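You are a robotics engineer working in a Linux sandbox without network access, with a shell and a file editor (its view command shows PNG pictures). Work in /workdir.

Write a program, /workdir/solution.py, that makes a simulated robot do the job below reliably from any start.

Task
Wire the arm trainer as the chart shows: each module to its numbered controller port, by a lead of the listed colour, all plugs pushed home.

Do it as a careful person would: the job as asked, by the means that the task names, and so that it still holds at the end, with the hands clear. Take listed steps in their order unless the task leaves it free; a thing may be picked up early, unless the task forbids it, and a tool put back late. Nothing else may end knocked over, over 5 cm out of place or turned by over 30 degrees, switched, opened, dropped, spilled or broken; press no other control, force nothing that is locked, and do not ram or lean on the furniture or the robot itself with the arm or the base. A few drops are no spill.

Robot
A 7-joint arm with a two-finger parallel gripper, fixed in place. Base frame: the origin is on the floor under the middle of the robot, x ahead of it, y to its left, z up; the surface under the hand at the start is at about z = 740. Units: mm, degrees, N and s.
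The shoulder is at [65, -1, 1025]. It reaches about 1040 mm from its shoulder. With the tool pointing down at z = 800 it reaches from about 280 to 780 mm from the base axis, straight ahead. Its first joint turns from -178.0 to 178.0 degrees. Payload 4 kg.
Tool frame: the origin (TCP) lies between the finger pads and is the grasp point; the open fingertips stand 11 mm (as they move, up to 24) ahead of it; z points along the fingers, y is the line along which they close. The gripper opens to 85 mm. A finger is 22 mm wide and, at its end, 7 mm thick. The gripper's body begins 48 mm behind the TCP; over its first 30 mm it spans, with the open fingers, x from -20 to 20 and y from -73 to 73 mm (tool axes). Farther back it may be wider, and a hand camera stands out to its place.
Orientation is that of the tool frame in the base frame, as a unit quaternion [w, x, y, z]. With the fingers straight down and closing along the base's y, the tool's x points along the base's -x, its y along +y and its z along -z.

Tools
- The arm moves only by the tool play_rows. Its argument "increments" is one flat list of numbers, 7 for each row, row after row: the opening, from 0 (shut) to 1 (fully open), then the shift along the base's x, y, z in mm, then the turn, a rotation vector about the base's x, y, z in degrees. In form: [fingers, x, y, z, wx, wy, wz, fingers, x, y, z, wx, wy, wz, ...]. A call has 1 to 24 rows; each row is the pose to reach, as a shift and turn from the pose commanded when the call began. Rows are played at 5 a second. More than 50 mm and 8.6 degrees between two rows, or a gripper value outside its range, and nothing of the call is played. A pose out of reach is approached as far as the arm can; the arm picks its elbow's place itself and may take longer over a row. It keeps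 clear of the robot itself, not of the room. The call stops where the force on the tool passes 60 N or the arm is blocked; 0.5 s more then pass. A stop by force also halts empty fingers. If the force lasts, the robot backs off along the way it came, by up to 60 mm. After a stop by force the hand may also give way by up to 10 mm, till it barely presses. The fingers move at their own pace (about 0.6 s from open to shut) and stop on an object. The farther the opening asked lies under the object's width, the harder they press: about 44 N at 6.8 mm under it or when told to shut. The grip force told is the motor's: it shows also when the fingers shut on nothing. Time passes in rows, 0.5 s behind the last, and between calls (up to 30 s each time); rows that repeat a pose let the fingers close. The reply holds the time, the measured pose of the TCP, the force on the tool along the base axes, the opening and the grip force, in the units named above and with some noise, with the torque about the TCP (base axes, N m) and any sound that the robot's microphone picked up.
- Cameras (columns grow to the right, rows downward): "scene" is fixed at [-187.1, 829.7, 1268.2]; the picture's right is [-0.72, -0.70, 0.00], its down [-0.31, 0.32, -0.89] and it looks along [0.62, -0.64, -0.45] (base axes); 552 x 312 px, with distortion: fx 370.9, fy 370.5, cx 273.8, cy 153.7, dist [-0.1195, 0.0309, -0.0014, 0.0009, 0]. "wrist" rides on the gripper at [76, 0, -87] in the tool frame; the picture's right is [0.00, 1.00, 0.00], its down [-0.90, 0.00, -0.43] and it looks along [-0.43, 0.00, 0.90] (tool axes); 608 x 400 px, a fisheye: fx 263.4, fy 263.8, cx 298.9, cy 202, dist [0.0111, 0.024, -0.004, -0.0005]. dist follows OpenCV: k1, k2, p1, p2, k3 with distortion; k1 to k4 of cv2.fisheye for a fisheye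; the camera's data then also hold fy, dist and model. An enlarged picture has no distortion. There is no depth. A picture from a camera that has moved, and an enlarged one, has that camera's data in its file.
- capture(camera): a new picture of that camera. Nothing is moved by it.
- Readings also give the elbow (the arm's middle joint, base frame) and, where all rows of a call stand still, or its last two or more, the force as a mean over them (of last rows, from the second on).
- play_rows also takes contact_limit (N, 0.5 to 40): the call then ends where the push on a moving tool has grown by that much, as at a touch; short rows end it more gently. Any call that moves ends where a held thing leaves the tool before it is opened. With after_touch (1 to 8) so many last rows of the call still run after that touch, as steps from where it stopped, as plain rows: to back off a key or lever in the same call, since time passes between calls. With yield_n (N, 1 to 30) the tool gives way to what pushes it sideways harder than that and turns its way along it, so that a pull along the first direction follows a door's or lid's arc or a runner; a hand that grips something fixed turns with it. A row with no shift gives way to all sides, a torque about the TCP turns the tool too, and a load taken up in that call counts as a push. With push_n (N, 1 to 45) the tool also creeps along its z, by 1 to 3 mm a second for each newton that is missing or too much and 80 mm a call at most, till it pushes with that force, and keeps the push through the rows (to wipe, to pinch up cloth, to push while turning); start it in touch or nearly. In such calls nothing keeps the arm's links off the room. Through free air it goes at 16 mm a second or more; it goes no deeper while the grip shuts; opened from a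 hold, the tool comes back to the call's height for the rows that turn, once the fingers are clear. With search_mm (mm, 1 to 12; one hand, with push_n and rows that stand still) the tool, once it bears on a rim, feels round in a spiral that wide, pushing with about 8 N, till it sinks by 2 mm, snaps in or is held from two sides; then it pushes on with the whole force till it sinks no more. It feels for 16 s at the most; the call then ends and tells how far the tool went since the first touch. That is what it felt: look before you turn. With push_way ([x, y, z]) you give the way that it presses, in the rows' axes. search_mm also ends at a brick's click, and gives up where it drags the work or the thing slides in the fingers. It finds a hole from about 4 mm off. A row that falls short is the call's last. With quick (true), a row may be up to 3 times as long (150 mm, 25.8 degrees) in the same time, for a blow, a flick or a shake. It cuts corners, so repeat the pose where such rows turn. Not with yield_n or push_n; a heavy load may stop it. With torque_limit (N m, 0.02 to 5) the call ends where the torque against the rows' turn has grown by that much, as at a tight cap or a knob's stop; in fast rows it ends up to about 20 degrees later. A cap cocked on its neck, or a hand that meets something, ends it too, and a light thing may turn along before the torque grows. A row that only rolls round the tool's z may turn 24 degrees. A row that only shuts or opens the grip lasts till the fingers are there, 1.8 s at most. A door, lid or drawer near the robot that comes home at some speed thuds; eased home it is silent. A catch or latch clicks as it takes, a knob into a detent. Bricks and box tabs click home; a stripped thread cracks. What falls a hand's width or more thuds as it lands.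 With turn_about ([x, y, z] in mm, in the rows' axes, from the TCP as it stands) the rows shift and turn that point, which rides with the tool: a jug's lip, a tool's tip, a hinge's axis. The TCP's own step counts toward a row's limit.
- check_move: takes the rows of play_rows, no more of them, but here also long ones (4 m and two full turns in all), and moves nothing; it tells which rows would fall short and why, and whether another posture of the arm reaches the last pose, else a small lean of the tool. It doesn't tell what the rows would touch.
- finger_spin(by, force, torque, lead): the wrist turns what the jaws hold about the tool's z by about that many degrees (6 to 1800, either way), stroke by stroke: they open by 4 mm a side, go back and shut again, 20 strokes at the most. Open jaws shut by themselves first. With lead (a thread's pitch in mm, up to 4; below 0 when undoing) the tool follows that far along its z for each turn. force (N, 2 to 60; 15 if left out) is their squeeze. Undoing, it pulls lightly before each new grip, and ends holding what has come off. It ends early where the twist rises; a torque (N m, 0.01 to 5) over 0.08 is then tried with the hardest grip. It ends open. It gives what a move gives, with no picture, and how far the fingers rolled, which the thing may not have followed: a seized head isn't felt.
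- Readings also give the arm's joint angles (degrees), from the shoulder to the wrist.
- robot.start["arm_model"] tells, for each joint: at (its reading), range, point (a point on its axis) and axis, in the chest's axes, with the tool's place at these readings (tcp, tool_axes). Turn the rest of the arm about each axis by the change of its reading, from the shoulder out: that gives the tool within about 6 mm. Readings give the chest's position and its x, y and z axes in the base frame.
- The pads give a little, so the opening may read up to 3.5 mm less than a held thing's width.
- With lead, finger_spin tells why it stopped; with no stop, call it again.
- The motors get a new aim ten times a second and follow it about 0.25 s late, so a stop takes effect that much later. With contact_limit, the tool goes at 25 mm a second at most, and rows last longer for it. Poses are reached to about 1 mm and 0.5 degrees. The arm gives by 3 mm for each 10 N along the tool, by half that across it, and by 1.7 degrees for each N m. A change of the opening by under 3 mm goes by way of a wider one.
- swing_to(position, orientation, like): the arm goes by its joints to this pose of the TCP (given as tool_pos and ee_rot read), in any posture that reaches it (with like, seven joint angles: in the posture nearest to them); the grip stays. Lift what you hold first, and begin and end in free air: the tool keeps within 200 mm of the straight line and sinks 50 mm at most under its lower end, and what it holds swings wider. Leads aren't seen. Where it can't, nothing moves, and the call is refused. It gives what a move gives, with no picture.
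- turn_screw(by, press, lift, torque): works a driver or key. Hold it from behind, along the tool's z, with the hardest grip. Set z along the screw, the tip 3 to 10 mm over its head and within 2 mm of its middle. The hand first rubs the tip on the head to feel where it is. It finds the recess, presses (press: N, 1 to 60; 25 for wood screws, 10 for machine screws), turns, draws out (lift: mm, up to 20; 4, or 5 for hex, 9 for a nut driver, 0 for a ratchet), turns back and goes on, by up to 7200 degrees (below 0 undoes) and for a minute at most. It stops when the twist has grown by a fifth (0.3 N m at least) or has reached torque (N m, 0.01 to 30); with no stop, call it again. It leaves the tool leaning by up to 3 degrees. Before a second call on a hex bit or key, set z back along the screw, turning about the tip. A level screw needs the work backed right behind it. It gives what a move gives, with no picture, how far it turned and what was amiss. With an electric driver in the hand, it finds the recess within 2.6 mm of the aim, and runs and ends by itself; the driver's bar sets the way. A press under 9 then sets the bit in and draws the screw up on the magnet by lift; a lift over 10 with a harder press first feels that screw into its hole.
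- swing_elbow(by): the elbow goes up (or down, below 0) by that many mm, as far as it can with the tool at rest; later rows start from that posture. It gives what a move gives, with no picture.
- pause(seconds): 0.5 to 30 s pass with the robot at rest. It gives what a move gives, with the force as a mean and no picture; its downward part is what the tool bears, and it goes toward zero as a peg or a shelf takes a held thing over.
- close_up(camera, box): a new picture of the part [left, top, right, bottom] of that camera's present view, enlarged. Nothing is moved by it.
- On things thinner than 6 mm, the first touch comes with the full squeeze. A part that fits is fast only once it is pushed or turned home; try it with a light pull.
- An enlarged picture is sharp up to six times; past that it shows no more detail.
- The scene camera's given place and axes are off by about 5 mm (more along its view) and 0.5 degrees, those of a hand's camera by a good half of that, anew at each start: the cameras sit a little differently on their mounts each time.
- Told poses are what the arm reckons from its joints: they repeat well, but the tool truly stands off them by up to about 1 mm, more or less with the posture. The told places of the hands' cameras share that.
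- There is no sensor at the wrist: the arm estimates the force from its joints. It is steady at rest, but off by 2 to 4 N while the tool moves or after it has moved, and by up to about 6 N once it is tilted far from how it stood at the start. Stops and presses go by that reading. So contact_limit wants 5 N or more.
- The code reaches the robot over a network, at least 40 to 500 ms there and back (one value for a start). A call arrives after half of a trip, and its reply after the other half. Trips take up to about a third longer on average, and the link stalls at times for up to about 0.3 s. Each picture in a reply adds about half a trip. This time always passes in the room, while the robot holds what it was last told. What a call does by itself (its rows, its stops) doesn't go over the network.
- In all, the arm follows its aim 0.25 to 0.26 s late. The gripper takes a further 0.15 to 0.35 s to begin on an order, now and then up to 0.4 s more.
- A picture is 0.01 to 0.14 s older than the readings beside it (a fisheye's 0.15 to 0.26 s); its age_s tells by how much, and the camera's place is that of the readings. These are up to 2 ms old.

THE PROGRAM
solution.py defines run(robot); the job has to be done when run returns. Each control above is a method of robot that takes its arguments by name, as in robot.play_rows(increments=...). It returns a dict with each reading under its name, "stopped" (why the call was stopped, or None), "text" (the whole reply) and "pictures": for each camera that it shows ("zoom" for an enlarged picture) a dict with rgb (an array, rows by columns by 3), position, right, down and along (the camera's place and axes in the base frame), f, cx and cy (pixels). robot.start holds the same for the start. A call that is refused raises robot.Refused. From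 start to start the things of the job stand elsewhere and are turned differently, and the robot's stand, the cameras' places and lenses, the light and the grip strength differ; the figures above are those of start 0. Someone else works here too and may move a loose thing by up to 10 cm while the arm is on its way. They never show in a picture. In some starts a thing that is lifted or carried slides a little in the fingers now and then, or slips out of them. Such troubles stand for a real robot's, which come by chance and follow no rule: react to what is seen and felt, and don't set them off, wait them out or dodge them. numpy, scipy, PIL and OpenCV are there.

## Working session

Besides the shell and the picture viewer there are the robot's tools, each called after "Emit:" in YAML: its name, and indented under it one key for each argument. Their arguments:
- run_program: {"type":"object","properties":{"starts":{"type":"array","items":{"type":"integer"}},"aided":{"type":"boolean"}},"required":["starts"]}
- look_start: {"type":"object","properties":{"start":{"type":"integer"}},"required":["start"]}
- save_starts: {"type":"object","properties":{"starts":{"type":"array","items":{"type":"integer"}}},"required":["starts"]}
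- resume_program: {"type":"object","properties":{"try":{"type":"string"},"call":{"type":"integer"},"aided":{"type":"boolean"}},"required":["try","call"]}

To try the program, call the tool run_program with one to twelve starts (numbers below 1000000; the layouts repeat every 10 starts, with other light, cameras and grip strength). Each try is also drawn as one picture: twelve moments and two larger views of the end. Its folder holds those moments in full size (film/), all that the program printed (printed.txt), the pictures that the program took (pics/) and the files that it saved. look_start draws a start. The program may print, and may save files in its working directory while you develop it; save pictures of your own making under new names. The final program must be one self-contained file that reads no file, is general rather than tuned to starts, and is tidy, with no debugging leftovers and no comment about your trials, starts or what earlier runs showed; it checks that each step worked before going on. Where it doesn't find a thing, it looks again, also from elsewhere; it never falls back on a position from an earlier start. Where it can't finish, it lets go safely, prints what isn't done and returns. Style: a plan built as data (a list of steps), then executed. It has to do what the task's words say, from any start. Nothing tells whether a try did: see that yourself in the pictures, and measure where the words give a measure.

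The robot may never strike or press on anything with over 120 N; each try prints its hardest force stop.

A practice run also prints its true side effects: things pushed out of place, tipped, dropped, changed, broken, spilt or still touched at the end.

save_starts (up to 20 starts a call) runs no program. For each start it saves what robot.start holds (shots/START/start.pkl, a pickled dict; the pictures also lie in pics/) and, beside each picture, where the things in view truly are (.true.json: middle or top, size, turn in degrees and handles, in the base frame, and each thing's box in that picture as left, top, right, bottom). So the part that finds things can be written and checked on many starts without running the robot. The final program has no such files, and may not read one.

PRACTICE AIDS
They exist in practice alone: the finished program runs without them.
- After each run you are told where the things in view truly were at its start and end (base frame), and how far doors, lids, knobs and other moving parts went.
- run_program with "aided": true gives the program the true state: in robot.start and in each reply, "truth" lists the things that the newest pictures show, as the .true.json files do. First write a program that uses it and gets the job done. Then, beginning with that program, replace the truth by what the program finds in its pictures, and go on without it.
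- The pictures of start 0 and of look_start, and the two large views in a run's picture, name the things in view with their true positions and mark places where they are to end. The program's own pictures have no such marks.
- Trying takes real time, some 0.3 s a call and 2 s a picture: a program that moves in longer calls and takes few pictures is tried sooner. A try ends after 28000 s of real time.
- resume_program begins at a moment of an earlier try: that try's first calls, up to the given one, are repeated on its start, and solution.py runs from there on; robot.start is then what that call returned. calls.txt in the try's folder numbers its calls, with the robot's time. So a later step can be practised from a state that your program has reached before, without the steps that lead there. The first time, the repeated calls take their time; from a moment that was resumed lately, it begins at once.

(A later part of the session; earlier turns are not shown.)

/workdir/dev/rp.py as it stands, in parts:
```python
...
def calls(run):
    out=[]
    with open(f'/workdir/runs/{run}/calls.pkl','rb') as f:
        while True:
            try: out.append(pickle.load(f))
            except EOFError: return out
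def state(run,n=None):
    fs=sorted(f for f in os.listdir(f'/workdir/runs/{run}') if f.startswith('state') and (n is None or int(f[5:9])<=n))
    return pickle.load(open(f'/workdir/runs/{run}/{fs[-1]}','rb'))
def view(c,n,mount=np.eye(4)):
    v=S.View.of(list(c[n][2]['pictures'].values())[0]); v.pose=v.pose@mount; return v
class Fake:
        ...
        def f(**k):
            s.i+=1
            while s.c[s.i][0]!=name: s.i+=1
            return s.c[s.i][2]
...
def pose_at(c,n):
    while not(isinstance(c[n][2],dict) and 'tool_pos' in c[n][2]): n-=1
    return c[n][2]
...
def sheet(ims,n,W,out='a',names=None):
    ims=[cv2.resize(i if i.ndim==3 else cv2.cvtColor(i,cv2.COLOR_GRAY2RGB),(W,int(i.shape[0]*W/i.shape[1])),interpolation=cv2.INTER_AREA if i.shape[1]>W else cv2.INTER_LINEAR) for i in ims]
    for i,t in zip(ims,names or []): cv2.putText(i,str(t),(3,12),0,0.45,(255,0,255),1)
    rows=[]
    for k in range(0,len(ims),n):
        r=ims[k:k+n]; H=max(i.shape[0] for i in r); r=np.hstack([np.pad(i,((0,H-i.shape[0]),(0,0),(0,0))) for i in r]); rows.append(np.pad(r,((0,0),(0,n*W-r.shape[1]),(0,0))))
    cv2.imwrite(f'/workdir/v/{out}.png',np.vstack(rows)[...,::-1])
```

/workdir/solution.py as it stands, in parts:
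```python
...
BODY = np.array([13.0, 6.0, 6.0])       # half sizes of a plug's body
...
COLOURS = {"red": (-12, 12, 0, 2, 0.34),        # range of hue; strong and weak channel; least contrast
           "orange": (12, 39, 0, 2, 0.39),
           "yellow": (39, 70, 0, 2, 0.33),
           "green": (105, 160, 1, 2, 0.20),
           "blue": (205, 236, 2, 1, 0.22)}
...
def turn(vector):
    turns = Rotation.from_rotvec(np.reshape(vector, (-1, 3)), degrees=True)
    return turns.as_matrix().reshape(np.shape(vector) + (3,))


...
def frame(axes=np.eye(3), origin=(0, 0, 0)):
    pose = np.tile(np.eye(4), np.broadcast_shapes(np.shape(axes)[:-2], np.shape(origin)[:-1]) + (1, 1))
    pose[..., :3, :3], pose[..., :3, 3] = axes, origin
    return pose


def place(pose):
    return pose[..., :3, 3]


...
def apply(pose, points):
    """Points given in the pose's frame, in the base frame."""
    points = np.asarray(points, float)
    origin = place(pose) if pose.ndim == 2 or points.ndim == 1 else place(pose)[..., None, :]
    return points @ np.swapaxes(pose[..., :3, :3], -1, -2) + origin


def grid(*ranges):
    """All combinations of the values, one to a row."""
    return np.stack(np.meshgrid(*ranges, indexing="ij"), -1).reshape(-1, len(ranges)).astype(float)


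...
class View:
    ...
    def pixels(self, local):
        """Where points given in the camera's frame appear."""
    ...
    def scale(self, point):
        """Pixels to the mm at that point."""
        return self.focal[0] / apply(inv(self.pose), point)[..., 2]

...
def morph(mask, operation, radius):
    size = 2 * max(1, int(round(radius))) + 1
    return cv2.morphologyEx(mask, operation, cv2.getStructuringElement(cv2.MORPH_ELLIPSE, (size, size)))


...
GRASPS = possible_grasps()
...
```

View /workdir/v/a.png

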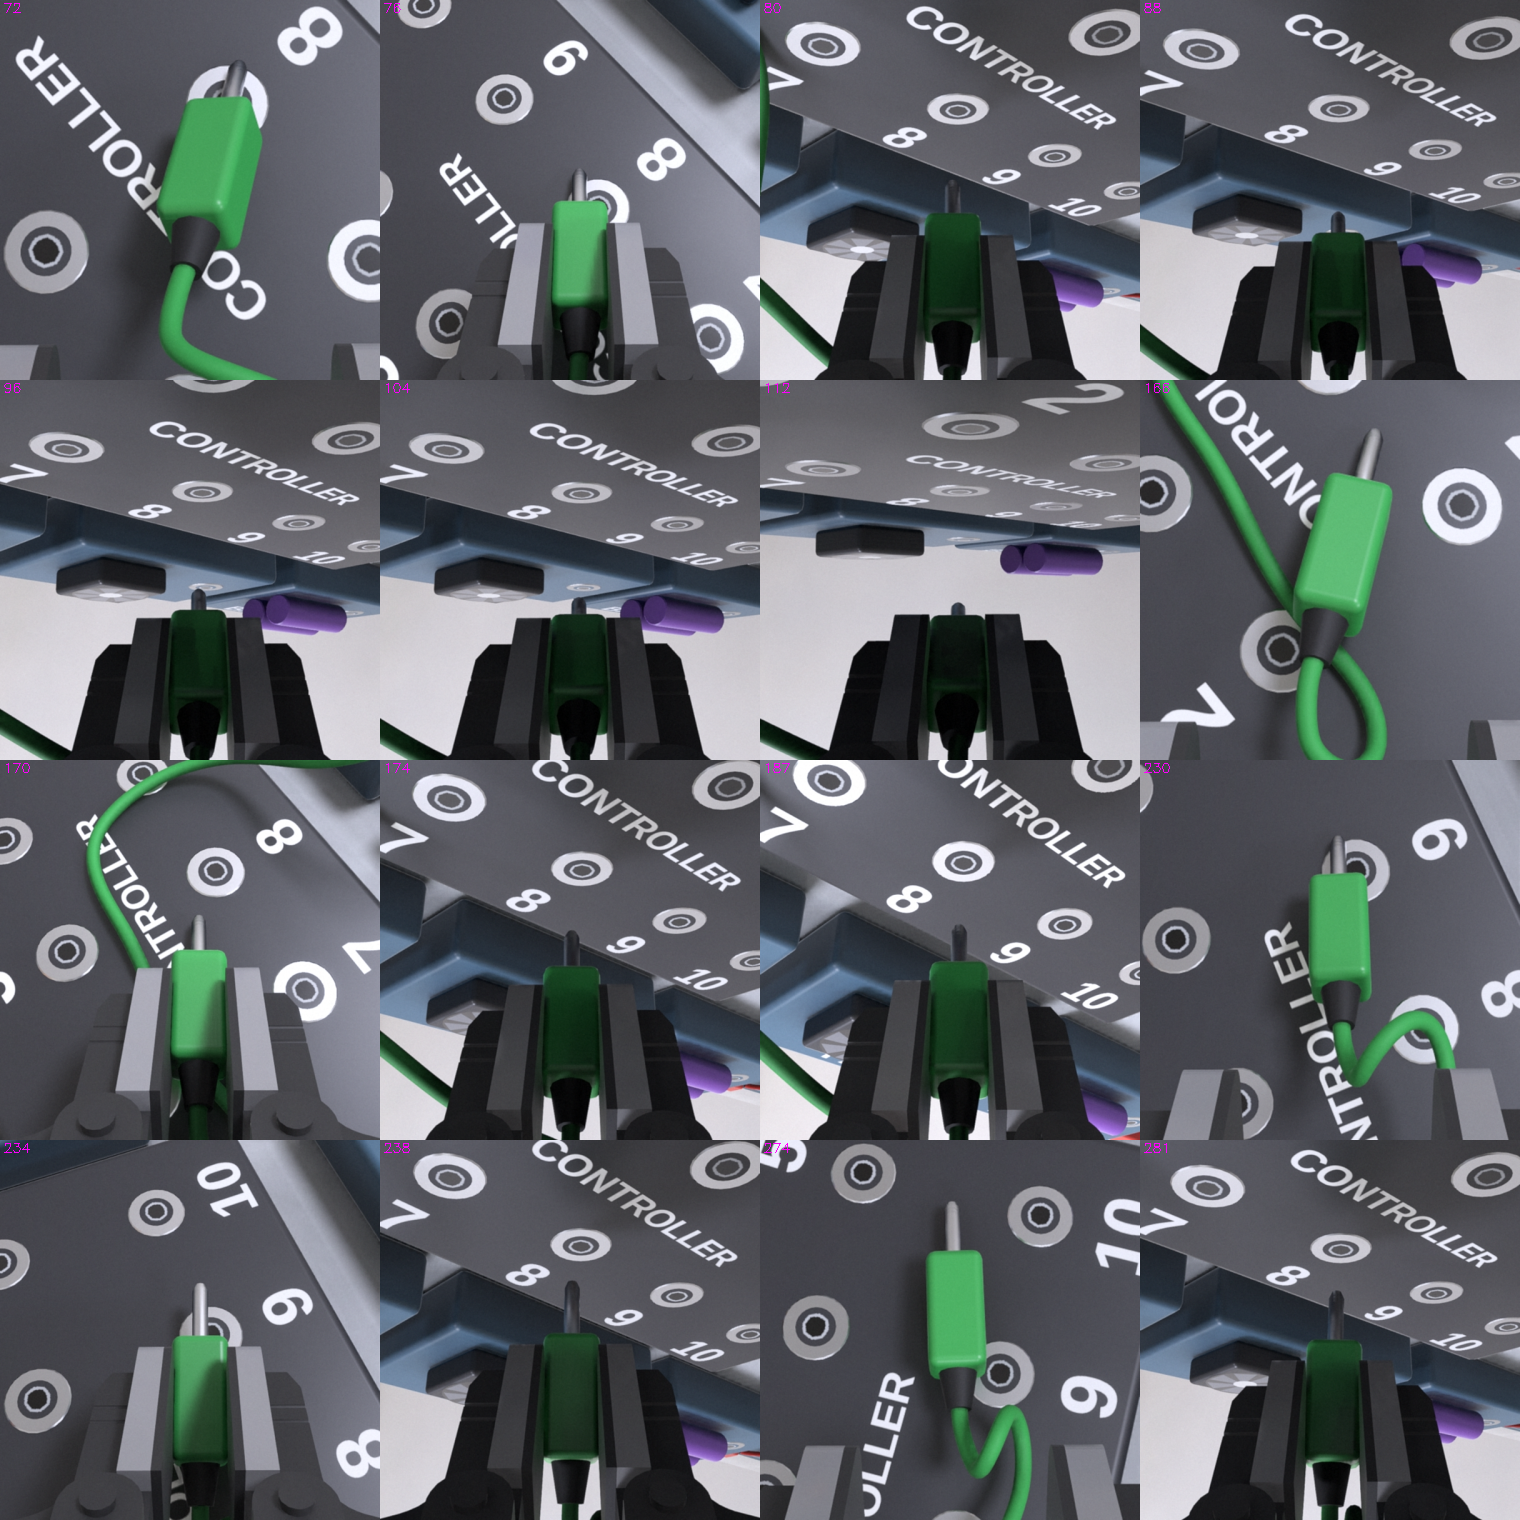

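```bash
cd /workdir/dev; cat > t.py <<'E'
from rp import *
c=calls('010_start17')
for n in (72,76,80):
    r=c[n][2]; print(n,list(r.keys()))
    t=r.get('truth'); 
    print(type(t), len(t) if t else None)
    if t: print(str(t)[:1800])
print([ (n,c[n][0]) for n in range(len(c)) if c[n][0]=='capture'][:10])
E
python t.py
```

```text
72 ['stopped', 'text', '7.20 times; it has an f, cx and cy of its own', 'truth', 'pictures']
<class 'list'> 16
[{'name': 'orange lead', 'centre': [403.0, 499.0, 753.0], 'corners': [[350.0, 531.0, 752.0], [441.0, 435.0, 756.0], [468.0, 462.0, 756.0], [370.0, 551.0, 752.0]], 'top_z': 756.0}, {'name': 'orange plug', 'centre': [457.0, 419.0, 756.0], 'size': [12.0, 12.0, 48.0], 'yaw': -107.0, 'tilt': 90, 'foot_top_z': [750.0, 762.0]}, {'name': 'orange plug', 'centre': [484.0, 446.0, 756.0], 'size': [12.0, 12.0, 48.0], 'yaw': -109.0, 'tilt': 90, 'foot_top_z': [750.0, 762.0]}, {'name': 'orange lead', 'centre': [976.0, 37.0, 753.0], 'corners': [[912.0, 74.0, 756.0], [1006.0, -12.0, 752.0], [1027.0, 9.0, 752.0], [938.0, 101.0, 756.0]], 'top_z': 756.0}, {'name': 'orange plug', 'centre': [896.0, 90.0, 756.0], 'size': [12.0, 12.0, 48.0], 'yaw': 7.0, 'tilt': 90, 'foot_top_z': [750.0, 762.0]}, {'name': 'orange plug', 'centre': [923.0, 117.0, 756.0], 'size': [12.0, 12.0, 48.0], 'yaw': 18.0, 'tilt': 90, 'foot_top_z': [750.0, 762.0]}, {'name': 'yellow lead', 'centre': [252.0, 345.0, 753.0], 'corners': [[198.0, 377.0, 752.0], [290.0, 280.0, 756.0], [317.0, 308.0, 756.0], [219.0, 397.0, 752.0]], 'top_z': 756.0}, {'name': 'yellow plug', 'centre': [306.0, 265.0, 756.0], 'size': [12.0, 12.0, 48.0], 'yaw': -107.0, 'tilt': 90, 'foot_top_z': [750.0, 762.0]}, {'name': 'yellow plug', 'centre': [333.0, 292.0, 756.0], 'size': [12.0, 12.0, 48.0], 'yaw': -108.0, 'tilt':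 90, 'foot_top_z': [750.0, 762.0]}, {'name': 'yellow lead', 'centre': [825.0, -117.0, 753.0], 'corners': [[760.0, -80.0, 756.0], [855.0, -166.0, 752.0], [876.0, -145.0, 752.0], [787.0, -53.0, 756.0]], 'top_z': 756.0}, {'name': 'yellow plug', 'centre': [771.0, -37.0, 756.0], 'size': [12.0, 12.0, 48.0], 'yaw': 19.0, 'tilt': 90, 'foot_top_z': [750.0, 762.0]}, {'name': 'blue lead', 'centre': [453.0, 550.0, 753.0], 'corners': [[400.0, 583.0, 752.0],
76 ['stopped', 'text', '3.68 times; it has an f, cx and cy of its own', 'truth', 'pictures']
<class 'list'> 16
[{'name': 'orange lead', 'centre': [403.0, 499.0, 753.0], 'corners': [[350.0, 531.0, 752.0], [441.0, 435.0, 756.0], [468.0, 462.0, 756.0], [370.0, 551.0, 752.0]], 'top_z': 756.0}, {'name': 'orange plug', 'centre': [457.0, 419.0, 756.0], 'size': [12.0, 12.0, 48.0], 'yaw': -60.0, 'tilt': 90, 'foot_top_z': [750.0, 762.0]}, {'name': 'orange plug', 'centre': [484.0, 446.0, 756.0], 'size': [12.0, 12.0, 48.0], 'yaw': -67.0, 'tilt': 90, 'foot_top_z': [750.0, 762.0]}, {'name': 'orange lead', 'centre': [976.0, 37.0, 753.0], 'corners': [[912.0, 74.0, 756.0], [1006.0, -12.0, 752.0], [1027.0, 9.0, 752.0], [938.0, 101.0, 756.0]], 'top_z': 756.0}, {'name': 'orange plug', 'centre': [896.0, 90.0, 756.0], 'size': [12.0, 12.0, 48.0], 'yaw': -76.0, 'tilt': 90, 'foot_top_z': [750.0, 762.0]}, {'name': 'orange plug', 'centre': [923.0, 117.0, 756.0], 'size': [12.0, 12.0, 48.0], 'yaw': -26.0, 'tilt': 90, 'foot_top_z': [750.0, 762.0]}, {'name': 'yellow lead', 'centre': [252.0, 345.0, 753.0], 'corners': [[198.0, 377.0, 752.0], [290.0, 280.0, 756.0], [317.0, 308.0, 756.0], [219.0, 397.0, 752.0]], 'top_z': 756.0}, {'name': 'yellow plug', 'centre': [306.0, 265.0, 756.0], 'size': [12.0, 12.0, 48.0], 'yaw': -60.0, 'tilt': 90, 'foot_top_z': [750.0, 762.0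]}, {'name': 'yellow plug', 'centre': [333.0, 292.0, 756.0], 'size': [12.0, 12.0, 48.0], 'yaw': -66.0, 'tilt': 90, 'foot_top_z': [750.0, 762.0]}, {'name': 'yellow lead', 'centre': [825.0, -117.0, 753.0], 'corners': [[760.0, -80.0, 756.0], [855.0, -166.0, 752.0], [876.0, -145.0, 752.0], [787.0, -53.0, 756.0]], 'top_z': 756.0}, {'name': 'yellow plug', 'centre': [771.0, -37.0, 756.0], 'size': [12.0, 12.0, 48.0], 'yaw': -25.0, 'tilt': 90, 'foot_top_z': [750.0, 762.0]}, {'name': 'blue lead', 'centre': [453.0, 550.0, 753.0], 'corners': [[400.0, 583.0, 752.0],
80 ['stopped', 'text', '3.72 times; it has an f, cx and cy of its own', 'truth', 'pictures']
<class 'list'> 16
[{'name': 'orange lead', 'centre': [403.0, 499.0, 753.0], 'corners': [[350.0, 531.0, 752.0], [441.0, 435.0, 756.0], [468.0, 462.0, 756.0], [370.0, 551.0, 752.0]], 'top_z': 756.0}, {'name': 'orange plug', 'centre': [457.0, 419.0, 756.0], 'size': [12.0, 12.0, 48.0], 'yaw': -3.0, 'tilt': 90, 'foot_top_z': [750.0, 762.0]}, {'name': 'orange plug', 'centre': [484.0, 446.0, 756.0], 'size': [12.0, 12.0, 48.0], 'yaw': -9.0, 'tilt': 90, 'foot_top_z': [750.0, 762.0]}, {'name': 'orange lead', 'centre': [976.0, 37.0, 753.0], 'corners': [[912.0, 74.0, 756.0], [1006.0, -12.0, 752.0], [1027.0, 9.0, 752.0], [938.0, 101.0, 756.0]], 'top_z': 756.0}, {'name': 'orange plug', 'centre': [896.0, 90.0, 756.0], 'size': [12.0, 12.0, 48.0], 'yaw': -81.0, 'tilt': 90, 'foot_top_z': [750.0, 762.0]}, {'name': 'orange plug', 'centre': [923.0, 117.0, 756.0], 'size': [12.0, 12.0, 48.0], 'yaw': -78.0, 'tilt': 90, 'foot_top_z': [750.0, 762.0]}, {'name': 'yellow lead', 'centre': [252.0, 345.0, 753.0], 'corners': [[198.0, 377.0, 752.0], [290.0, 280.0, 756.0], [317.0, 308.0, 756.0], [219.0, 397.0, 752.0]], 'top_z': 756.0}, {'name': 'yellow plug', 'centre':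 [306.0, 265.0, 756.0], 'size': [12.0, 12.0, 48.0], 'yaw': -3.0, 'tilt': 90, 'foot_top_z': [750.0, 762.0]}, {'name': 'yellow plug', 'centre': [333.0, 292.0, 756.0], 'size': [12.0, 12.0, 48.0], 'yaw': -9.0, 'tilt': 90, 'foot_top_z': [750.0, 762.0]}, {'name': 'yellow lead', 'centre': [825.0, -117.0, 753.0], 'corners': [[760.0, -80.0, 756.0], [855.0, -166.0, 752.0], [876.0, -145.0, 752.0], [787.0, -53.0, 756.0]], 'top_z': 756.0}, {'name': 'yellow plug', 'centre': [771.0, -37.0, 756.0], 'size': [12.0, 12.0, 48.0], 'yaw': -78.0, 'tilt': 90, 'foot_top_z': [750.0, 762.0]}, {'name': 'blue lead', 'centre': [453.0, 550.0, 753.0], 'corners': [[400.0, 583.0, 752.0], [49
[(32, 'capture'), (34, 'capture'), (36, 'capture'), (54, 'capture'), (56, 'capture'), (58, 'capture'), (329, 'capture'), (331, 'capture'), (333, 'capture'), (351, 'capture')]
```

```bash
cd /workdir/dev; cat > t.py <<'E'
from rp import *
c=calls('010_start17')
for n in (0,25,32,34,54,72,80,329,357):
    while c[n][0] not in ('close_up','capture','start'): n-=1
    t=c[n][2].get('truth'); print(n,c[n][0],[x['name'] for x in t])
    for x in t:
        if x['name'].startswith('green') and n in (32,80): print('   ',x)
E
python t.py
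```

```text
0 start ['orange lead', 'orange plug', 'orange plug', 'orange lead', 'orange plug', 'orange plug', 'yellow lead', 'yellow plug', 'yellow plug', 'yellow lead', 'yellow plug', 'blue lead', 'blue plug', 'blue plug', 'blue lead', 'blue plug']
25 close_up ['orange lead', 'orange plug', 'orange plug', 'orange lead', 'orange plug', 'orange plug', 'yellow lead', 'yellow plug', 'yellow plug', 'yellow lead', 'yellow plug', 'blue lead', 'blue plug', 'blue plug', 'blue lead', 'blue plug']
32 capture ['orange lead', 'orange plug', 'orange plug', 'orange lead', 'orange plug', 'orange plug', 'yellow lead', 'yellow plug', 'yellow plug', 'yellow lead', 'yellow plug', 'blue lead', 'blue plug', 'blue plug', 'blue lead', 'blue plug']
34 capture ['orange lead', 'orange plug', 'orange plug', 'orange lead', 'orange plug', 'orange plug', 'yellow lead', 'yellow plug', 'yellow plug', 'yellow lead', 'yellow plug', 'blue lead', 'blue plug', 'blue plug', 'blue lead', 'blue plug']
54 capture ['orange lead', 'orange plug', 'orange plug', 'orange lead', 'orange plug', 'orange plug', 'yellow lead', 'yellow plug', 'yellow plug', 'yellow lead', 'yellow plug', 'blue lead', 'blue plug', 'blue plug', 'blue lead', 'blue plug']
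72 close_up ['orange lead', 'orange plug', 'orange plug', 'orange lead', 'orange plug', 'orange plug', 'yellow lead', 'yellow plug', 'yellow plug', 'yellow lead', 'yellow plug', 'blue lead', 'blue plug', 'blue plug', 'blue lead', 'blue plug']
80 close_up ['orange lead', 'orange plug', 'orange plug', 'orange lead', 'orange plug', 'orange plug', 'yellow lead', 'yellow plug', 'yellow plug', 'yellow lead', 'yellow plug', 'blue lead', 'blue plug', 'blue plug', 'blue lead', 'blue plug']
329 capture ['orange lead', 'orange plug', 'orange plug', 'orange lead', 'orange plug', 'orange plug', 'yellow lead', 'yellow plug', 'yellow plug', 'yellow lead', 'yellow plug', 'blue lead', 'blue plug', 'blue plug', 'blue lead', 'blue plug']
357 close_up ['orange lead', 'orange plug', 'orange plug', 'orange lead', 'orange plug', 'orange plug', 'yellow lead', 'yellow plug', 'yellow plug', 'yellow lead', 'yellow plug', 'blue lead', 'blue plug', 'blue plug', 'blue lead', 'blue plug']
```

```bash
cd /workdir/dev; cat > t.py <<'E'
from rp import *
ims=[]
for run,n,box in (('010_start10',97,(240,90,380,480)),('010_start10',101,(240,210,380,600)),('010_start10',111,(240,218,380,608)),('010_start10',144,(240,218,380,608)),('010_start17',76,(250,218,390,608)),('010_start17',357,(240,218,380,608))):
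    c=calls(run); im=view(c,n).rgb[box[1]:box[3],box[0]:box[2]]
    ims.append(cv2.resize(im,None,fx=2,fy=2,interpolation=cv2.INTER_NEAREST))
sheet(ims,6,280)
E
python t.py
```

```text
(no output)
```

View /workdir/v/a.png

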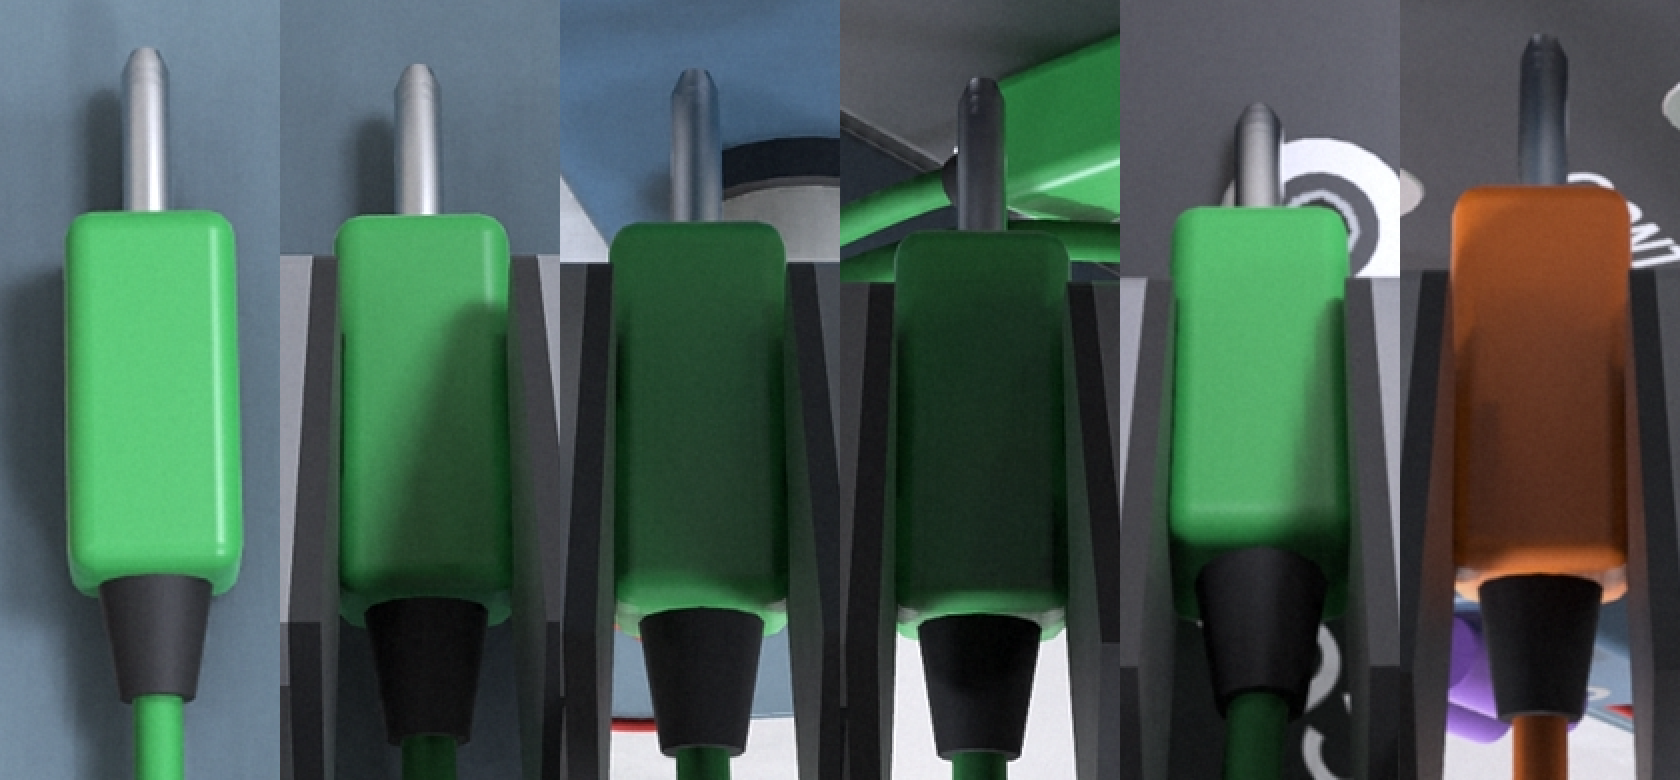

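```bash
cd /workdir/dev; ls ../runs/010_start17 | grep top | tr '\n' ' '; grep -v '   \.\.' ../runs/010_start17/log.txt | sed -n '/^\[2[3-9]\]/p;/^\[[3-6][0-9]\]/p;/^\[3[2-9][0-9]\]/p' | grep -E 'lay|put|side|spots|options|close|TROUBLE' | cut -c1-170; cat > t.py <<'E'
from rp import *
R='/workdir/runs/010_start17/'
import glob
fs=sorted(glob.glob(R+'top*.jpg'))
pick=[f for f in fs if int(f[-8:-4]) in (44,70,341,368)]
c=calls('010_start17')
ims=[cv2.imread(f)[...,::-1] for f in pick]
sheet(ims,2,800,'a',[f[-8:-4] for f in pick])
sheet([view(c,n).rgb for n in (370,378,386,394)],4,380,'b')
E
python t.py
```

```text
top0020.jpg top0044.jpg top0070.jpg top0122.jpg top0136.jpg top0150.jpg top0164.jpg top0214.jpg top0228.jpg top0272.jpg top0320.jpg top0341.jpg top0368.jpg top0376.jpg top0384.jpg top0392.jpg top0400.jpg top0408.jpg top0416.jpg top0424.jpg top0432.jpg top0488.jpg top0541.jpg top0551.jpg top0561.jpg top0571.jpg top0582.jpg top0592.jpg top0602.jpg top0644.jpg top0652.jpg [25] close flat [0.27, 0.41, 0.0] 1.46 0.23 free [0.2, -0.08, 0.34] [-1.44, -3.43, 0.02] 0.23
[29] options [np.float64(7.7), np.float64(0.1)]
[29] lay at [365.56, 67.04, -24.0] head 14.42
[36] put at [263.74, 68.06, -24.0] head -120.58
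[46] close flat [0.05, -0.45, 0.0] 1.81 0.42 free [0.0, 0.11, 1.59] [1.61, 20.6, 0.23] 0.31
[51] spots [(np.float64(5.1), [-25.0, -107.0, -0.0]), (np.float64(9.6), [0.0, -21.0, -0.0])]
[51] side 230 want -159.10 5.39
[51] lay at [25.4, 2.59, 6.0] head 14.42
[322] close flat [-0.03, -0.16, 0.0] 0.87 0.29 free [-0.08, -0.12, -0.53] [-2.94, 2.88, 0.42] 0.15
[326] options [np.float64(18.4), np.float64(0.1)]
[326] lay at [356.69, 92.58, -24.0] head 14.42
[333] put at [254.87, 93.6, -24.0] head -90.58
[343] close flat [0.92, 0.35, 0.0] 0.83 0.37 free [0.91, 0.43, -1.82] [-1.17, 6.51, 0.87] 0.32
[348] spots [(np.float64(25.8), [-25.0, 123.0, -0.0]), (np.float64(21.5), [-76.0, 21.0, -0.0])]
[348] side 110 want 111.53 0.00
[348] lay at [41.62, -31.49, 6.0] head -0.58
[370] TROUBLE the orange plug isn't where it was
[378] close flat [0.03, 0.0, 0.0] -0.51 7.89 free [-0.66, 0.4, -4.68] [-0.04, -25.1, -0.01] 7.45
[378] TROUBLE the orange plug isn't made out
[386] close flat [0.05, 0.01, 0.0] -0.06 6.95 free [-3.32, 0.96, -6.87] [1.64, 67.29, -0.31] 2.19
[386] TROUBLE the orange plug isn't made out
[394] close flat [0.07, -0.13, 0.0] 0.15 5.68 free [-2.23, -1.08, -8.74] [2.15, 66.13, -2.69] 0.90
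[394] TROUBLE the fingers can't get at the orange plug
```

View /workdir/v/a.png

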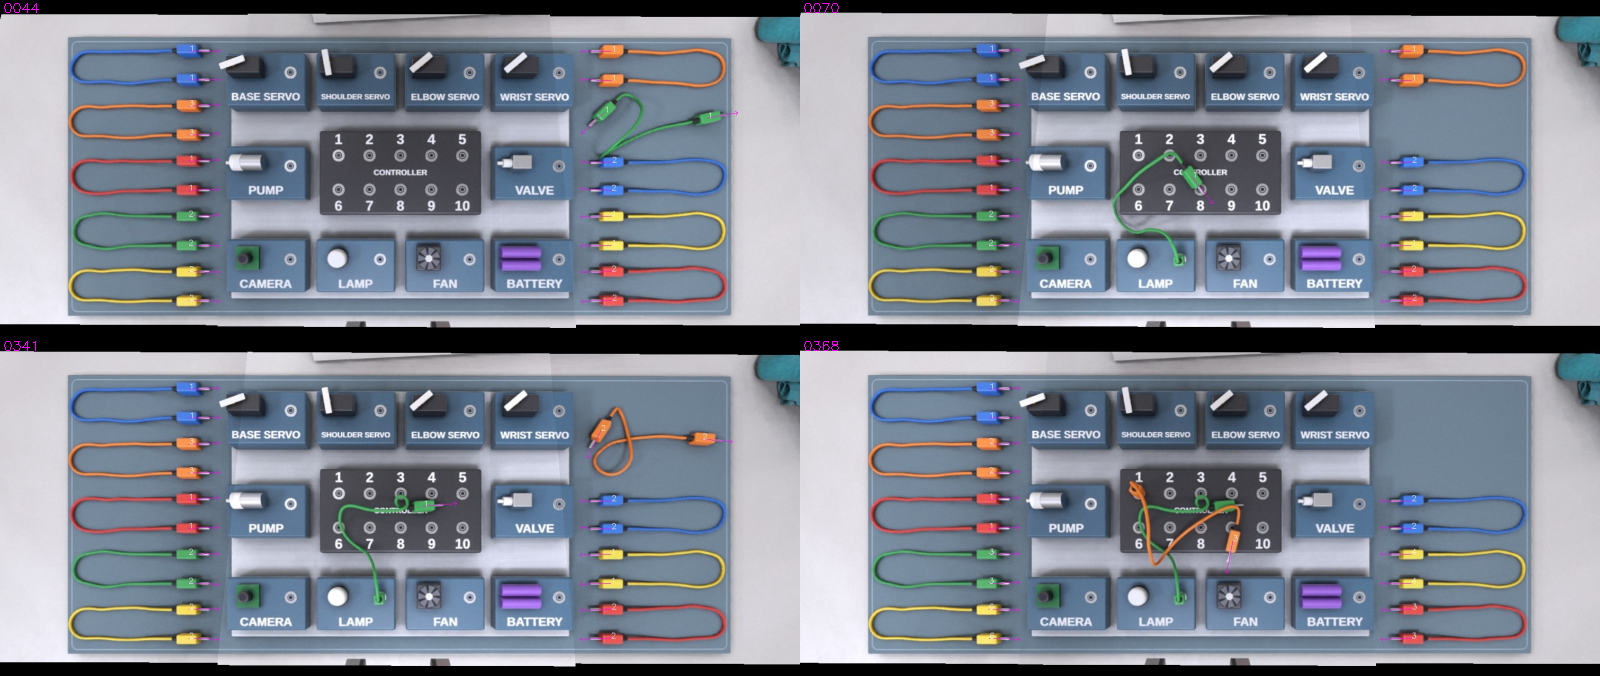

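View /workdir/v/b.png

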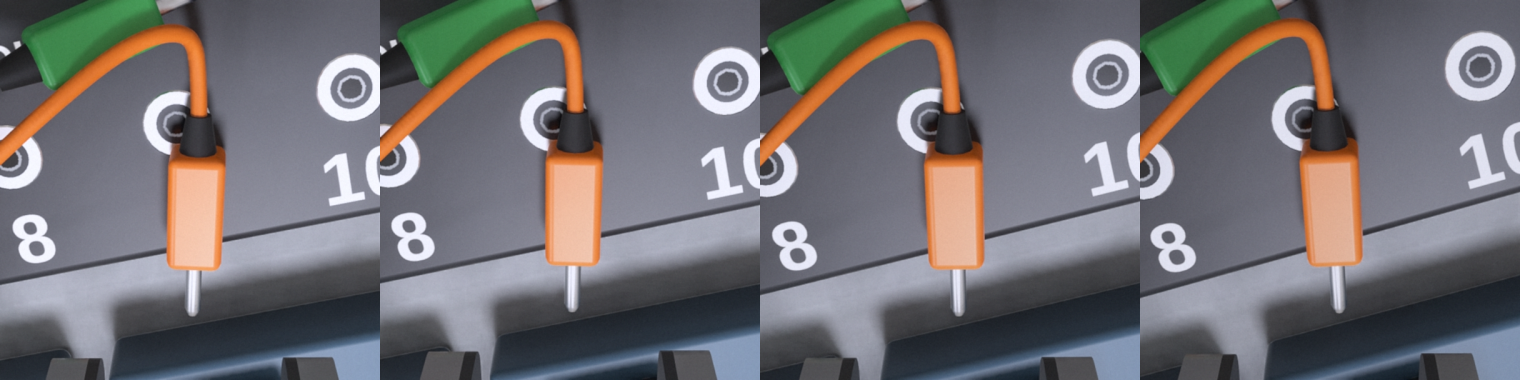

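```bash
cd /workdir; grep -E 'truth|lay at|side ' runs/010_start17/log.txt | cut -c1-150 | head -60; sed -n '/^\[32[6-9]\]/p;/^\[33[0-3]\]/p;/^\[34[89]\]/p;/^\[35[0-7]\]/p' runs/010_start17/log.txt | grep play_rows | cut -c1-150
```

```text
[29] lay at [365.56, 67.04, -24.0] head 14.42
[51] side 230 want -159.10 5.39
[51] lay at [25.4, 2.59, 6.0] head 14.42
[77] side 90 want 29.39 5.38
[171] side 90 want 29.39 4.08
[235] side 90 want 29.38 4.08
[279] side 90 want 29.38 5.21
[326] lay at [356.69, 92.58, -24.0] head 14.42
[329]    truth [-272.0, 53.0, -24.0] tcp [348.0, 80.0, 401.0]
[329]    truth [-271.0, 91.0, -24.0] tcp [348.0, 80.0, 401.0]
[329]    truth [361.0, 85.0, 384.0] tcp [348.0, 80.0, 401.0]
[329]    truth [373.0, 136.0, 113.0] tcp [348.0, 80.0, 401.0]
[331]    truth [-272.0, 53.0, -24.0] tcp [348.0, 80.0, 315.0]
[331]    truth [-271.0, 91.0, -24.0] tcp [348.0, 80.0, 315.0]
[331]    truth [362.0, 85.0, 299.0] tcp [348.0, 80.0, 315.0]
[331]    truth [406.0, 120.0, 23.0] tcp [348.0, 80.0, 315.0]
[333]    truth [-272.0, 53.0, -24.0] tcp [262.0, 57.0, 226.0]
[333]    truth [-271.0, 91.0, -24.0] tcp [262.0, 57.0, 226.0]
[333]    truth [275.0, 62.0, 210.0] tcp [262.0, 57.0, 226.0]
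[333]    truth [387.0, 92.0, -10.0] tcp [262.0, 57.0, 226.0]
[348] side 110 want 111.53 0.00
[348] lay at [41.62, -31.49, 6.0] head -0.58
[351]    truth [-272.0, 53.0, -24.0] tcp [101.0, -26.0, 423.0]
[351]    truth [-271.0, 91.0, -24.0] tcp [101.0, -26.0, 423.0]
[351]    truth [27.0, -79.0, 142.0] tcp [101.0, -26.0, 423.0]
[351]    truth [125.0, -15.0, 407.0] tcp [101.0, -26.0, 423.0]
[353]    truth [-272.0, 53.0, -24.0] tcp [101.0, -25.0, 369.0]
[353]    truth [-271.0, 91.0, -24.0] tcp [101.0, -25.0, 369.0]
[353]    truth [61.0, -49.0, 77.0] tcp [101.0, -25.0, 369.0]
[353]    truth [125.0, -15.0, 353.0] tcp [101.0, -25.0, 369.0]
[355]    truth [-272.0, 53.0, -24.0] tcp [11.0, -25.0, 278.0]
[355]    truth [-271.0, 91.0, -24.0] tcp [11.0, -25.0, 278.0]
[355]    truth [44.0, -46.0, 15.0] tcp [11.0, -25.0, 278.0]
[355]    truth [35.0, -14.0, 262.0] tcp [11.0, -25.0, 278.0]
[439] side 130 want 122.56 8.60
[439] lay at [288.36, 75.97, -24.0] head -0.58
[442]    truth [307.0, 57.0, 104.0] tcp [349.0, 86.0, 422.0]
[442]    truth [368.0, 99.0, 407.0] tcp [349.0, 86.0, 422.0]
[442]    truth [271.0, -53.0, -24.0] tcp [349.0, 86.0, 422.0]
[444]    truth [320.0, 61.0, 18.0] tcp [349.0, 86.0, 337.0]
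[444]    truth [368.0, 98.0, 322.0] tcp [349.0, 86.0, 337.0]
[444]    truth [271.0, -53.0, -24.0] tcp [349.0, 86.0, 337.0]
[446]    truth [300.0, 63.0, -18.0] tcp [258.0, 87.0, 248.0]
[446]    truth [278.0, 99.0, 232.0] tcp [258.0, 87.0, 248.0]
[446]    truth [271.0, -53.0, -24.0] tcp [258.0, 87.0, 248.0]
[495] side 130 want 131.89 9.52
[495] lay at [289.05, 109.77, -24.0] head 14.40
[498]    truth [319.0, 108.0, 108.0] tcp [344.0, 132.0, 426.0]
[498]    truth [362.0, 148.0, 411.0] tcp [344.0, 132.0, 426.0]
[498]    truth [273.0, -53.0, -24.0] tcp [344.0, 132.0, 426.0]
[500]    truth [330.0, 131.0, 21.0] tcp [344.0, 133.0, 341.0]
[500]    truth [362.0, 149.0, 326.0] tcp [344.0, 133.0, 341.0]
[500]    truth [273.0, -53.0, -24.0] tcp [344.0, 133.0, 341.0]
[502]    truth [310.0, 131.0, -17.0] tcp [256.0, 110.0, 251.0]
[502]    truth [274.0, 126.0, 236.0] tcp [256.0, 110.0, 251.0]
[502]    truth [273.0, -53.0, -24.0] tcp [256.0, 110.0, 251.0]
[609] side 230 want 131.92 17.07
[609] lay at [289.1, 109.92, -24.0] head 14.41
[612]    truth [361.0, 147.0, 413.0] tcp [344.0, 131.0, 427.0]
[612]    truth [308.0, 100.0, 117.0] tcp [344.0, 131.0, 427.0]
[326]   .. play_rows 3 t 588.80 real 1213 p [889.7, 91.7, 837.2] F [-0.6, -0.9, 0.1] o 12.00 q [24, 68, 35, 44, -17, 43, -30]
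[327]   .. play_rows 13 t 592.50 real 1221 p [868.1, 134.8, 1181.4] F [-2.3, -0.5, -1.3] o 12.00 q [40, 48, 53, 48, -6, 44, -36]
[328]   .. play_rows 9 t 595.20 real 1226 p [918.5, 4.2, 1181.5] F [-0.9, -0.6, -1.2] o 12.00 q [23, 48, 43, 43, -10, 40, -24]
[330]   .. play_rows 9 t 598.40 real 1233 p [918.8, 4.5, 1095.2] F [-1.4, -2.4, 0.6] o 12.00 q [26, 50, 43, 56, -10, 26, -26]
[332]   .. play_rows 9 t 601.60 real 1241 p [840.8, 48.6, 1006.5] F [-1.6, -2.1, 0.8] o 12.00 q [41, 50, 51, 82, -10, 8, -33]
[348]   .. play_rows 3 t 628.90 real 1293 p [948.6, -5.7, 834.3] F [-1.0, -1.8, -0.8] o 12.00 q [19, 71, 30, 52, 23, 17, -65]
[349]   .. play_rows 14 t 632.80 real 1302 p [889.8, 82.3, 1203.2] F [-1.7, -1.0, -1.3] o 12.00 q [24, 44, 22, 42, 22, 46, -44]
[350]   .. play_rows 9 t 635.50 real 1307 p [667.8, 102.3, 1203.5] F [-1.4, -0.8, 0.2] o 12.00 q [56, 15, 36, 91, 49, 40, -73]
[352]   .. play_rows 9 t 638.80 real 1314 p [668.7, 102.6, 1149.1] F [-0.5, -2.4, 1.8] o 12.00 q [58, 18, 39, 98, 56, 33, -84]
[354]   .. play_rows 9 t 642.10 real 1322 p [604.2, 165.8, 1058.6] F [-2.2, -1.7, 0.6] o 12.00 q [73, 25, 44, 111, 69, 33, -113]
[356]   .. play_rows 23 t 648.20 real 1339 p [566.7, 276.9, 840.3] F [0.0, 0.3, 0.4] o 12.00 q [42, 58, -6, 62, 37, 80, 51]
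```

```bash
cd /workdir/dev; cat > ef.py <<'E'
from rp import *
from solution import frame,apply,place,turn,grid,morph,BODY,COLOURS,heading,euler,turn_between
G=dict(round=1.6,base=3.9,end=2.6,cable=1.75,pin=1.9,tip=0.95,tipx=27.0,endx=-21.0)
def round_features():
    g=G; f=[]   # x, radius, angle, along?, slope, weight
    f+=[(x,g['pin'],a,1,0,0.5) for x in (16.5,19,21.5,24) for a in (-90,90)]
    f+=[(g['tipx']-1.1,(g['pin']+g['tip'])/2,a,1,-0.42,1) for a in (-90,90)]
    f+=[(g['tipx'],g['tip'],a,0,0,2) for a in (-25,25)]
    s=(g['base']-g['end'])/8
    f+=[(x,g['base']+s*(x+13),a,1,s,0.5) for x in (-15,-17,-19) for a in (-90,90)]
    f+=[(-13,g['base'],a,0,0,1) for a in (-45,-15,15,45)]
    f+=[(g['endx'],g['cable'],a,0,0,1.5) for a in (-25,25)]
    return np.array(f,float)
def unit(v): return v/(norm(v,axis=-1,keepdims=True)+1e-9)
def contour(eye):
    pts,tan,w=[],[],[]
    R=G['round']; core=BODY-R
    for axis,count,wt in zip(np.eye(3),(6,5,5),(0.7,1,1)):
        for sign in (-1,1):
            corner=0
            for _ in range(2):
                out=sign*unit(np.cross(axis,eye-corner)); corner=np.sign(out)*core
            pts.append((corner+R*out)[:,None]+np.outer(np.linspace(-1,1,count),axis*core))
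            tan.append(np.broadcast_to(axis,pts[-1].shape)); w+=[wt]*count
    x,r,a,along,slope,wt=round_features().T
    ang=np.arctan2(eye[:,2:],eye[:,1:2])+np.radians(a)
    rad=np.stack([0*ang,np.cos(ang),np.sin(ang)],-1); X=np.array([1.,0,0])
    pts.append(x[:,None]*X+r[:,None]*rad)
    tan.append(np.where(along[:,None]>0,X+slope[:,None]*rad,np.cross(X,rad)))
    return np.concatenate(pts,1),np.concatenate(tan,1),np.r_[w,wt]
def edge_map(rgb,blur):
    im=cv2.GaussianBlur(np.sqrt(rgb.astype(np.float32)+4),(0,0),blur)
    im=im-0.5*im.mean(2,keepdims=True)
    gx,gy=cv2.Sobel(im,-1,1,0)*blur,cv2.Sobel(im,-1,0,1)*blur
    xx,yy,xy=(gx*gx).sum(2),(gy*gy).sum(2),(gx*gy).sum(2)
    N=morph(xx+yy,cv2.MORPH_DILATE,2.5*blur)+0.6
    return np.dstack([(yy-xx)/N,-2*xy/N])
def tint(rgb,gains,colour):
    b=cv2.GaussianBlur(rgb.astype(np.float32)*gains.astype(np.float32),(0,0),1.5)
    hue,_,val=cv2.split(cv2.cvtColor(b,cv2.COLOR_RGB2HSV)); low,high,st,wk,least=COLOURS[colour]
    return ((hue-low)%360<high-low)*np.clip((b[...,st]-b[...,wk])/(least*(val+25))*2-0.6,0,1).astype(np.float32)
PATCH=np.vstack([grid((-9,-3,3,9),(-2.5,2.5),(0,)),[[-23.5,0,0]],[[-17.5,0,0],[-19,0,0],[20,0,0],[24,0,0]]]); PW=np.r_[[1/8]*8,0.15,-0.25,-0.25,-0.25,-0.25]
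def score(poses,v,E,T,parts=False):
    loc=inv(v.pose)@poses
    p,t,w=contour(place(inv(loc)))
    a,b=v.pixels(apply(loc,p)),v.pixels(apply(loc,p+t))
    d=b-a; L=norm(d,axis=-1)+1e-6; c,s=d[...,0]/L,d[...,1]/L
    e=cv2.remap(E,a.astype(np.float32),None,cv2.INTER_LINEAR)
    e=e[...,0]*(c*c-s*s)+e[...,1]*2*c*s
    W=w*L
    es=(e*W).sum(1)/W.sum(1)
    ts=cv2.remap(T,v.pixels(apply(loc,PATCH[None])).astype(np.float32),None,cv2.INTER_LINEAR)@PW
    return (es,ts,a,e) if parts else es+0.5*ts
def fit(pose,v,colour,gains,leeway,seed=0,N=800):
    leeway=np.array(leeway,float); rng=np.random.default_rng(seed); T=tint(v.rgb,gains,colour); sc=v.scale(place(pose))
    posed=lambda x: pose@frame(turn(x[...,3:]*leeway[3:]),x[...,:3]*leeway[:3])
    x=rng.normal(size=(4*N,6))
    for blur,its in ((0.7,4),(0.35,4),(0.17,6)):
        E=edge_map(v.rgb,blur*sc)
        for _ in range(its):
            s=score(posed(x),v,E,T)-0.008*(x**2).sum(1)
            el=x[np.argsort(-s)[:60]]
            x=np.vstack([el,el[rng.integers(60,size=N)]+0.6*(el[rng.integers(60,size=N)]-el[rng.integers(60,size=N)])+0.02*blur*rng.normal(size=(N,6))])
    best=posed(el[0]); return best,score(best[None],v,E,T,True)
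def overlay(v,res,box=None):
    a,e=res[2][0],res[3][0]; lo=np.maximum(a.min(0)-25,0).astype(int); hi=(a.max(0)+25).astype(int)
    im=cv2.resize(v.rgb[lo[1]:hi[1],lo[0]:hi[0]],None,fx=2,fy=2)
    for p,q in zip(a,e): cv2.circle(im,tuple(np.rint(((p-lo)*2+0.5)*8).astype(int).tolist()),16,(255,0,255) if q>0.4 else (255,255,0),-1,cv2.LINE_AA,3)
    return im
def tool_at(c,n):
    r=pose_at(c,n); return frame(S.Rotation.from_quat(np.roll(r['ee_rot'],-1)).as_matrix(),r['tool_pos'])
E
cat > t.py <<'E'
from ef import *
import time
ims=[];names=[]
for run,col,lean,ns in (('010_start10','green',55,(51,61,81,101,111,144,175)),('010_start17','green',55,(76,80,88,96,174,238)),('010_start17','orange',55,(347,357))):
    c=calls(run); st=state(run)
    for n in ns:
        v=view(c,n,st['mount']); tool=tool_at(c,n); nominal=inv(S.GRASPS.tool[5])
        out=[]
        for seed in (0,1):
            t0=time.time(); p,res=fit(tool@nominal,v,col,st['gains'],(4,0.5,3,0,15,0),seed)
            g=inv(tool)@p; out.append(f"tip {apply(g,S.TIP)} ang {np.degrees(np.arctan2(g[0,0],g[2,0])):.1f} e {res[0][0]:.2f} t {res[1][0]:.2f}")
        print(run[-2:],n,*out,f'{time.time()-t0:.2f}s'); ims.append(overlay(v,res)); names.append(n)
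sheet(ims,8,200,'a',names)
E
python t.py
```

```text
10 51 tip [17.52  0.01 39.43] ang 60.9 e 0.44 t 1.15 tip [17.6   0.01 39.28] ang 61.5 e 0.44 t 1.15 0.33s
10 61 tip [17.65  1.09 39.34] ang 57.1 e 0.48 t 1.15 tip [17.67  1.09 39.32] ang 57.2 e 0.48 t 1.15 0.31s
10 81 tip [18.28  0.77 39.5 ] ang 59.9 e 0.42 t 1.15 tip [18.28  0.76 39.5 ] ang 60.0 e 0.42 t 1.15 0.37s
10 101 tip [10.38  0.22 48.93] ang 35.9 e 0.46 t 1.15 tip [10.29  0.19 48.9 ] ang 35.4 e 0.46 t 1.15 0.39s
10 111 tip [13.45 -0.66 49.13] ang 50.2 e 0.41 t 1.15 tip [13.5  -0.67 49.07] ang 50.3 e 0.41 t 1.15 0.34s
10 144 tip [18.36  0.64 43.59] ang 50.8 e 0.33 t 1.15 tip [18.35  0.63 43.59] ang 50.8 e 0.33 t 1.15 0.33s
10 175 tip [10.75  0.95 51.46] ang 39.5 e 0.43 t 1.15 tip [10.76  0.95 51.45] ang 39.5 e 0.44 t 1.15 0.33s
17 76 tip [ 6.49  1.18 51.75] ang 21.3 e 0.38 t 1.15 tip [ 6.43  1.22 51.95] ang 21.5 e 0.39 t 1.15 0.34s
17 80 tip [ 6.45  0.33 53.82] ang 22.6 e 0.42 t 1.15 tip [ 6.51  0.3  53.68] ang 22.5 e 0.42 t 1.15 0.34s
17 88 tip [-1.77  0.13 55.54] ang 9.2 e 0.42 t 1.15 tip [-1.58  0.12 55.21] ang 9.0 e 0.42 t 1.15 0.36s
17 96 tip [-2.16  0.29 55.42] ang 8.8 e 0.44 t 1.15 tip [-2.12  0.3  55.58] ang 9.0 e 0.45 t 1.15 0.34s
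17 174 tip [ 5.87  0.13 52.31] ang 23.5 e 0.43 t 1.15 tip [ 6.09  0.17 51.86] ang 23.2 e 0.44 t 1.15 0.35s
17 238 tip [12.48  0.73 46.  ] ang 40.4 e 0.49 t 1.15 tip [12.53  0.74 45.91] ang 40.2 e 0.49 t 1.15 0.34s
17 347 tip [10.63  0.64 50.93] ang 36.0 e 0.50 t 1.15 tip [10.67  0.64 50.89] ang 36.0 e 0.50 t 1.15 0.32s
17 357 tip [12.77  0.66 51.29] ang 36.8 e 0.44 t 1.15 tip [12.8   0.65 51.29] ang 36.9 e 0.44 t 1.15 0.35s
```

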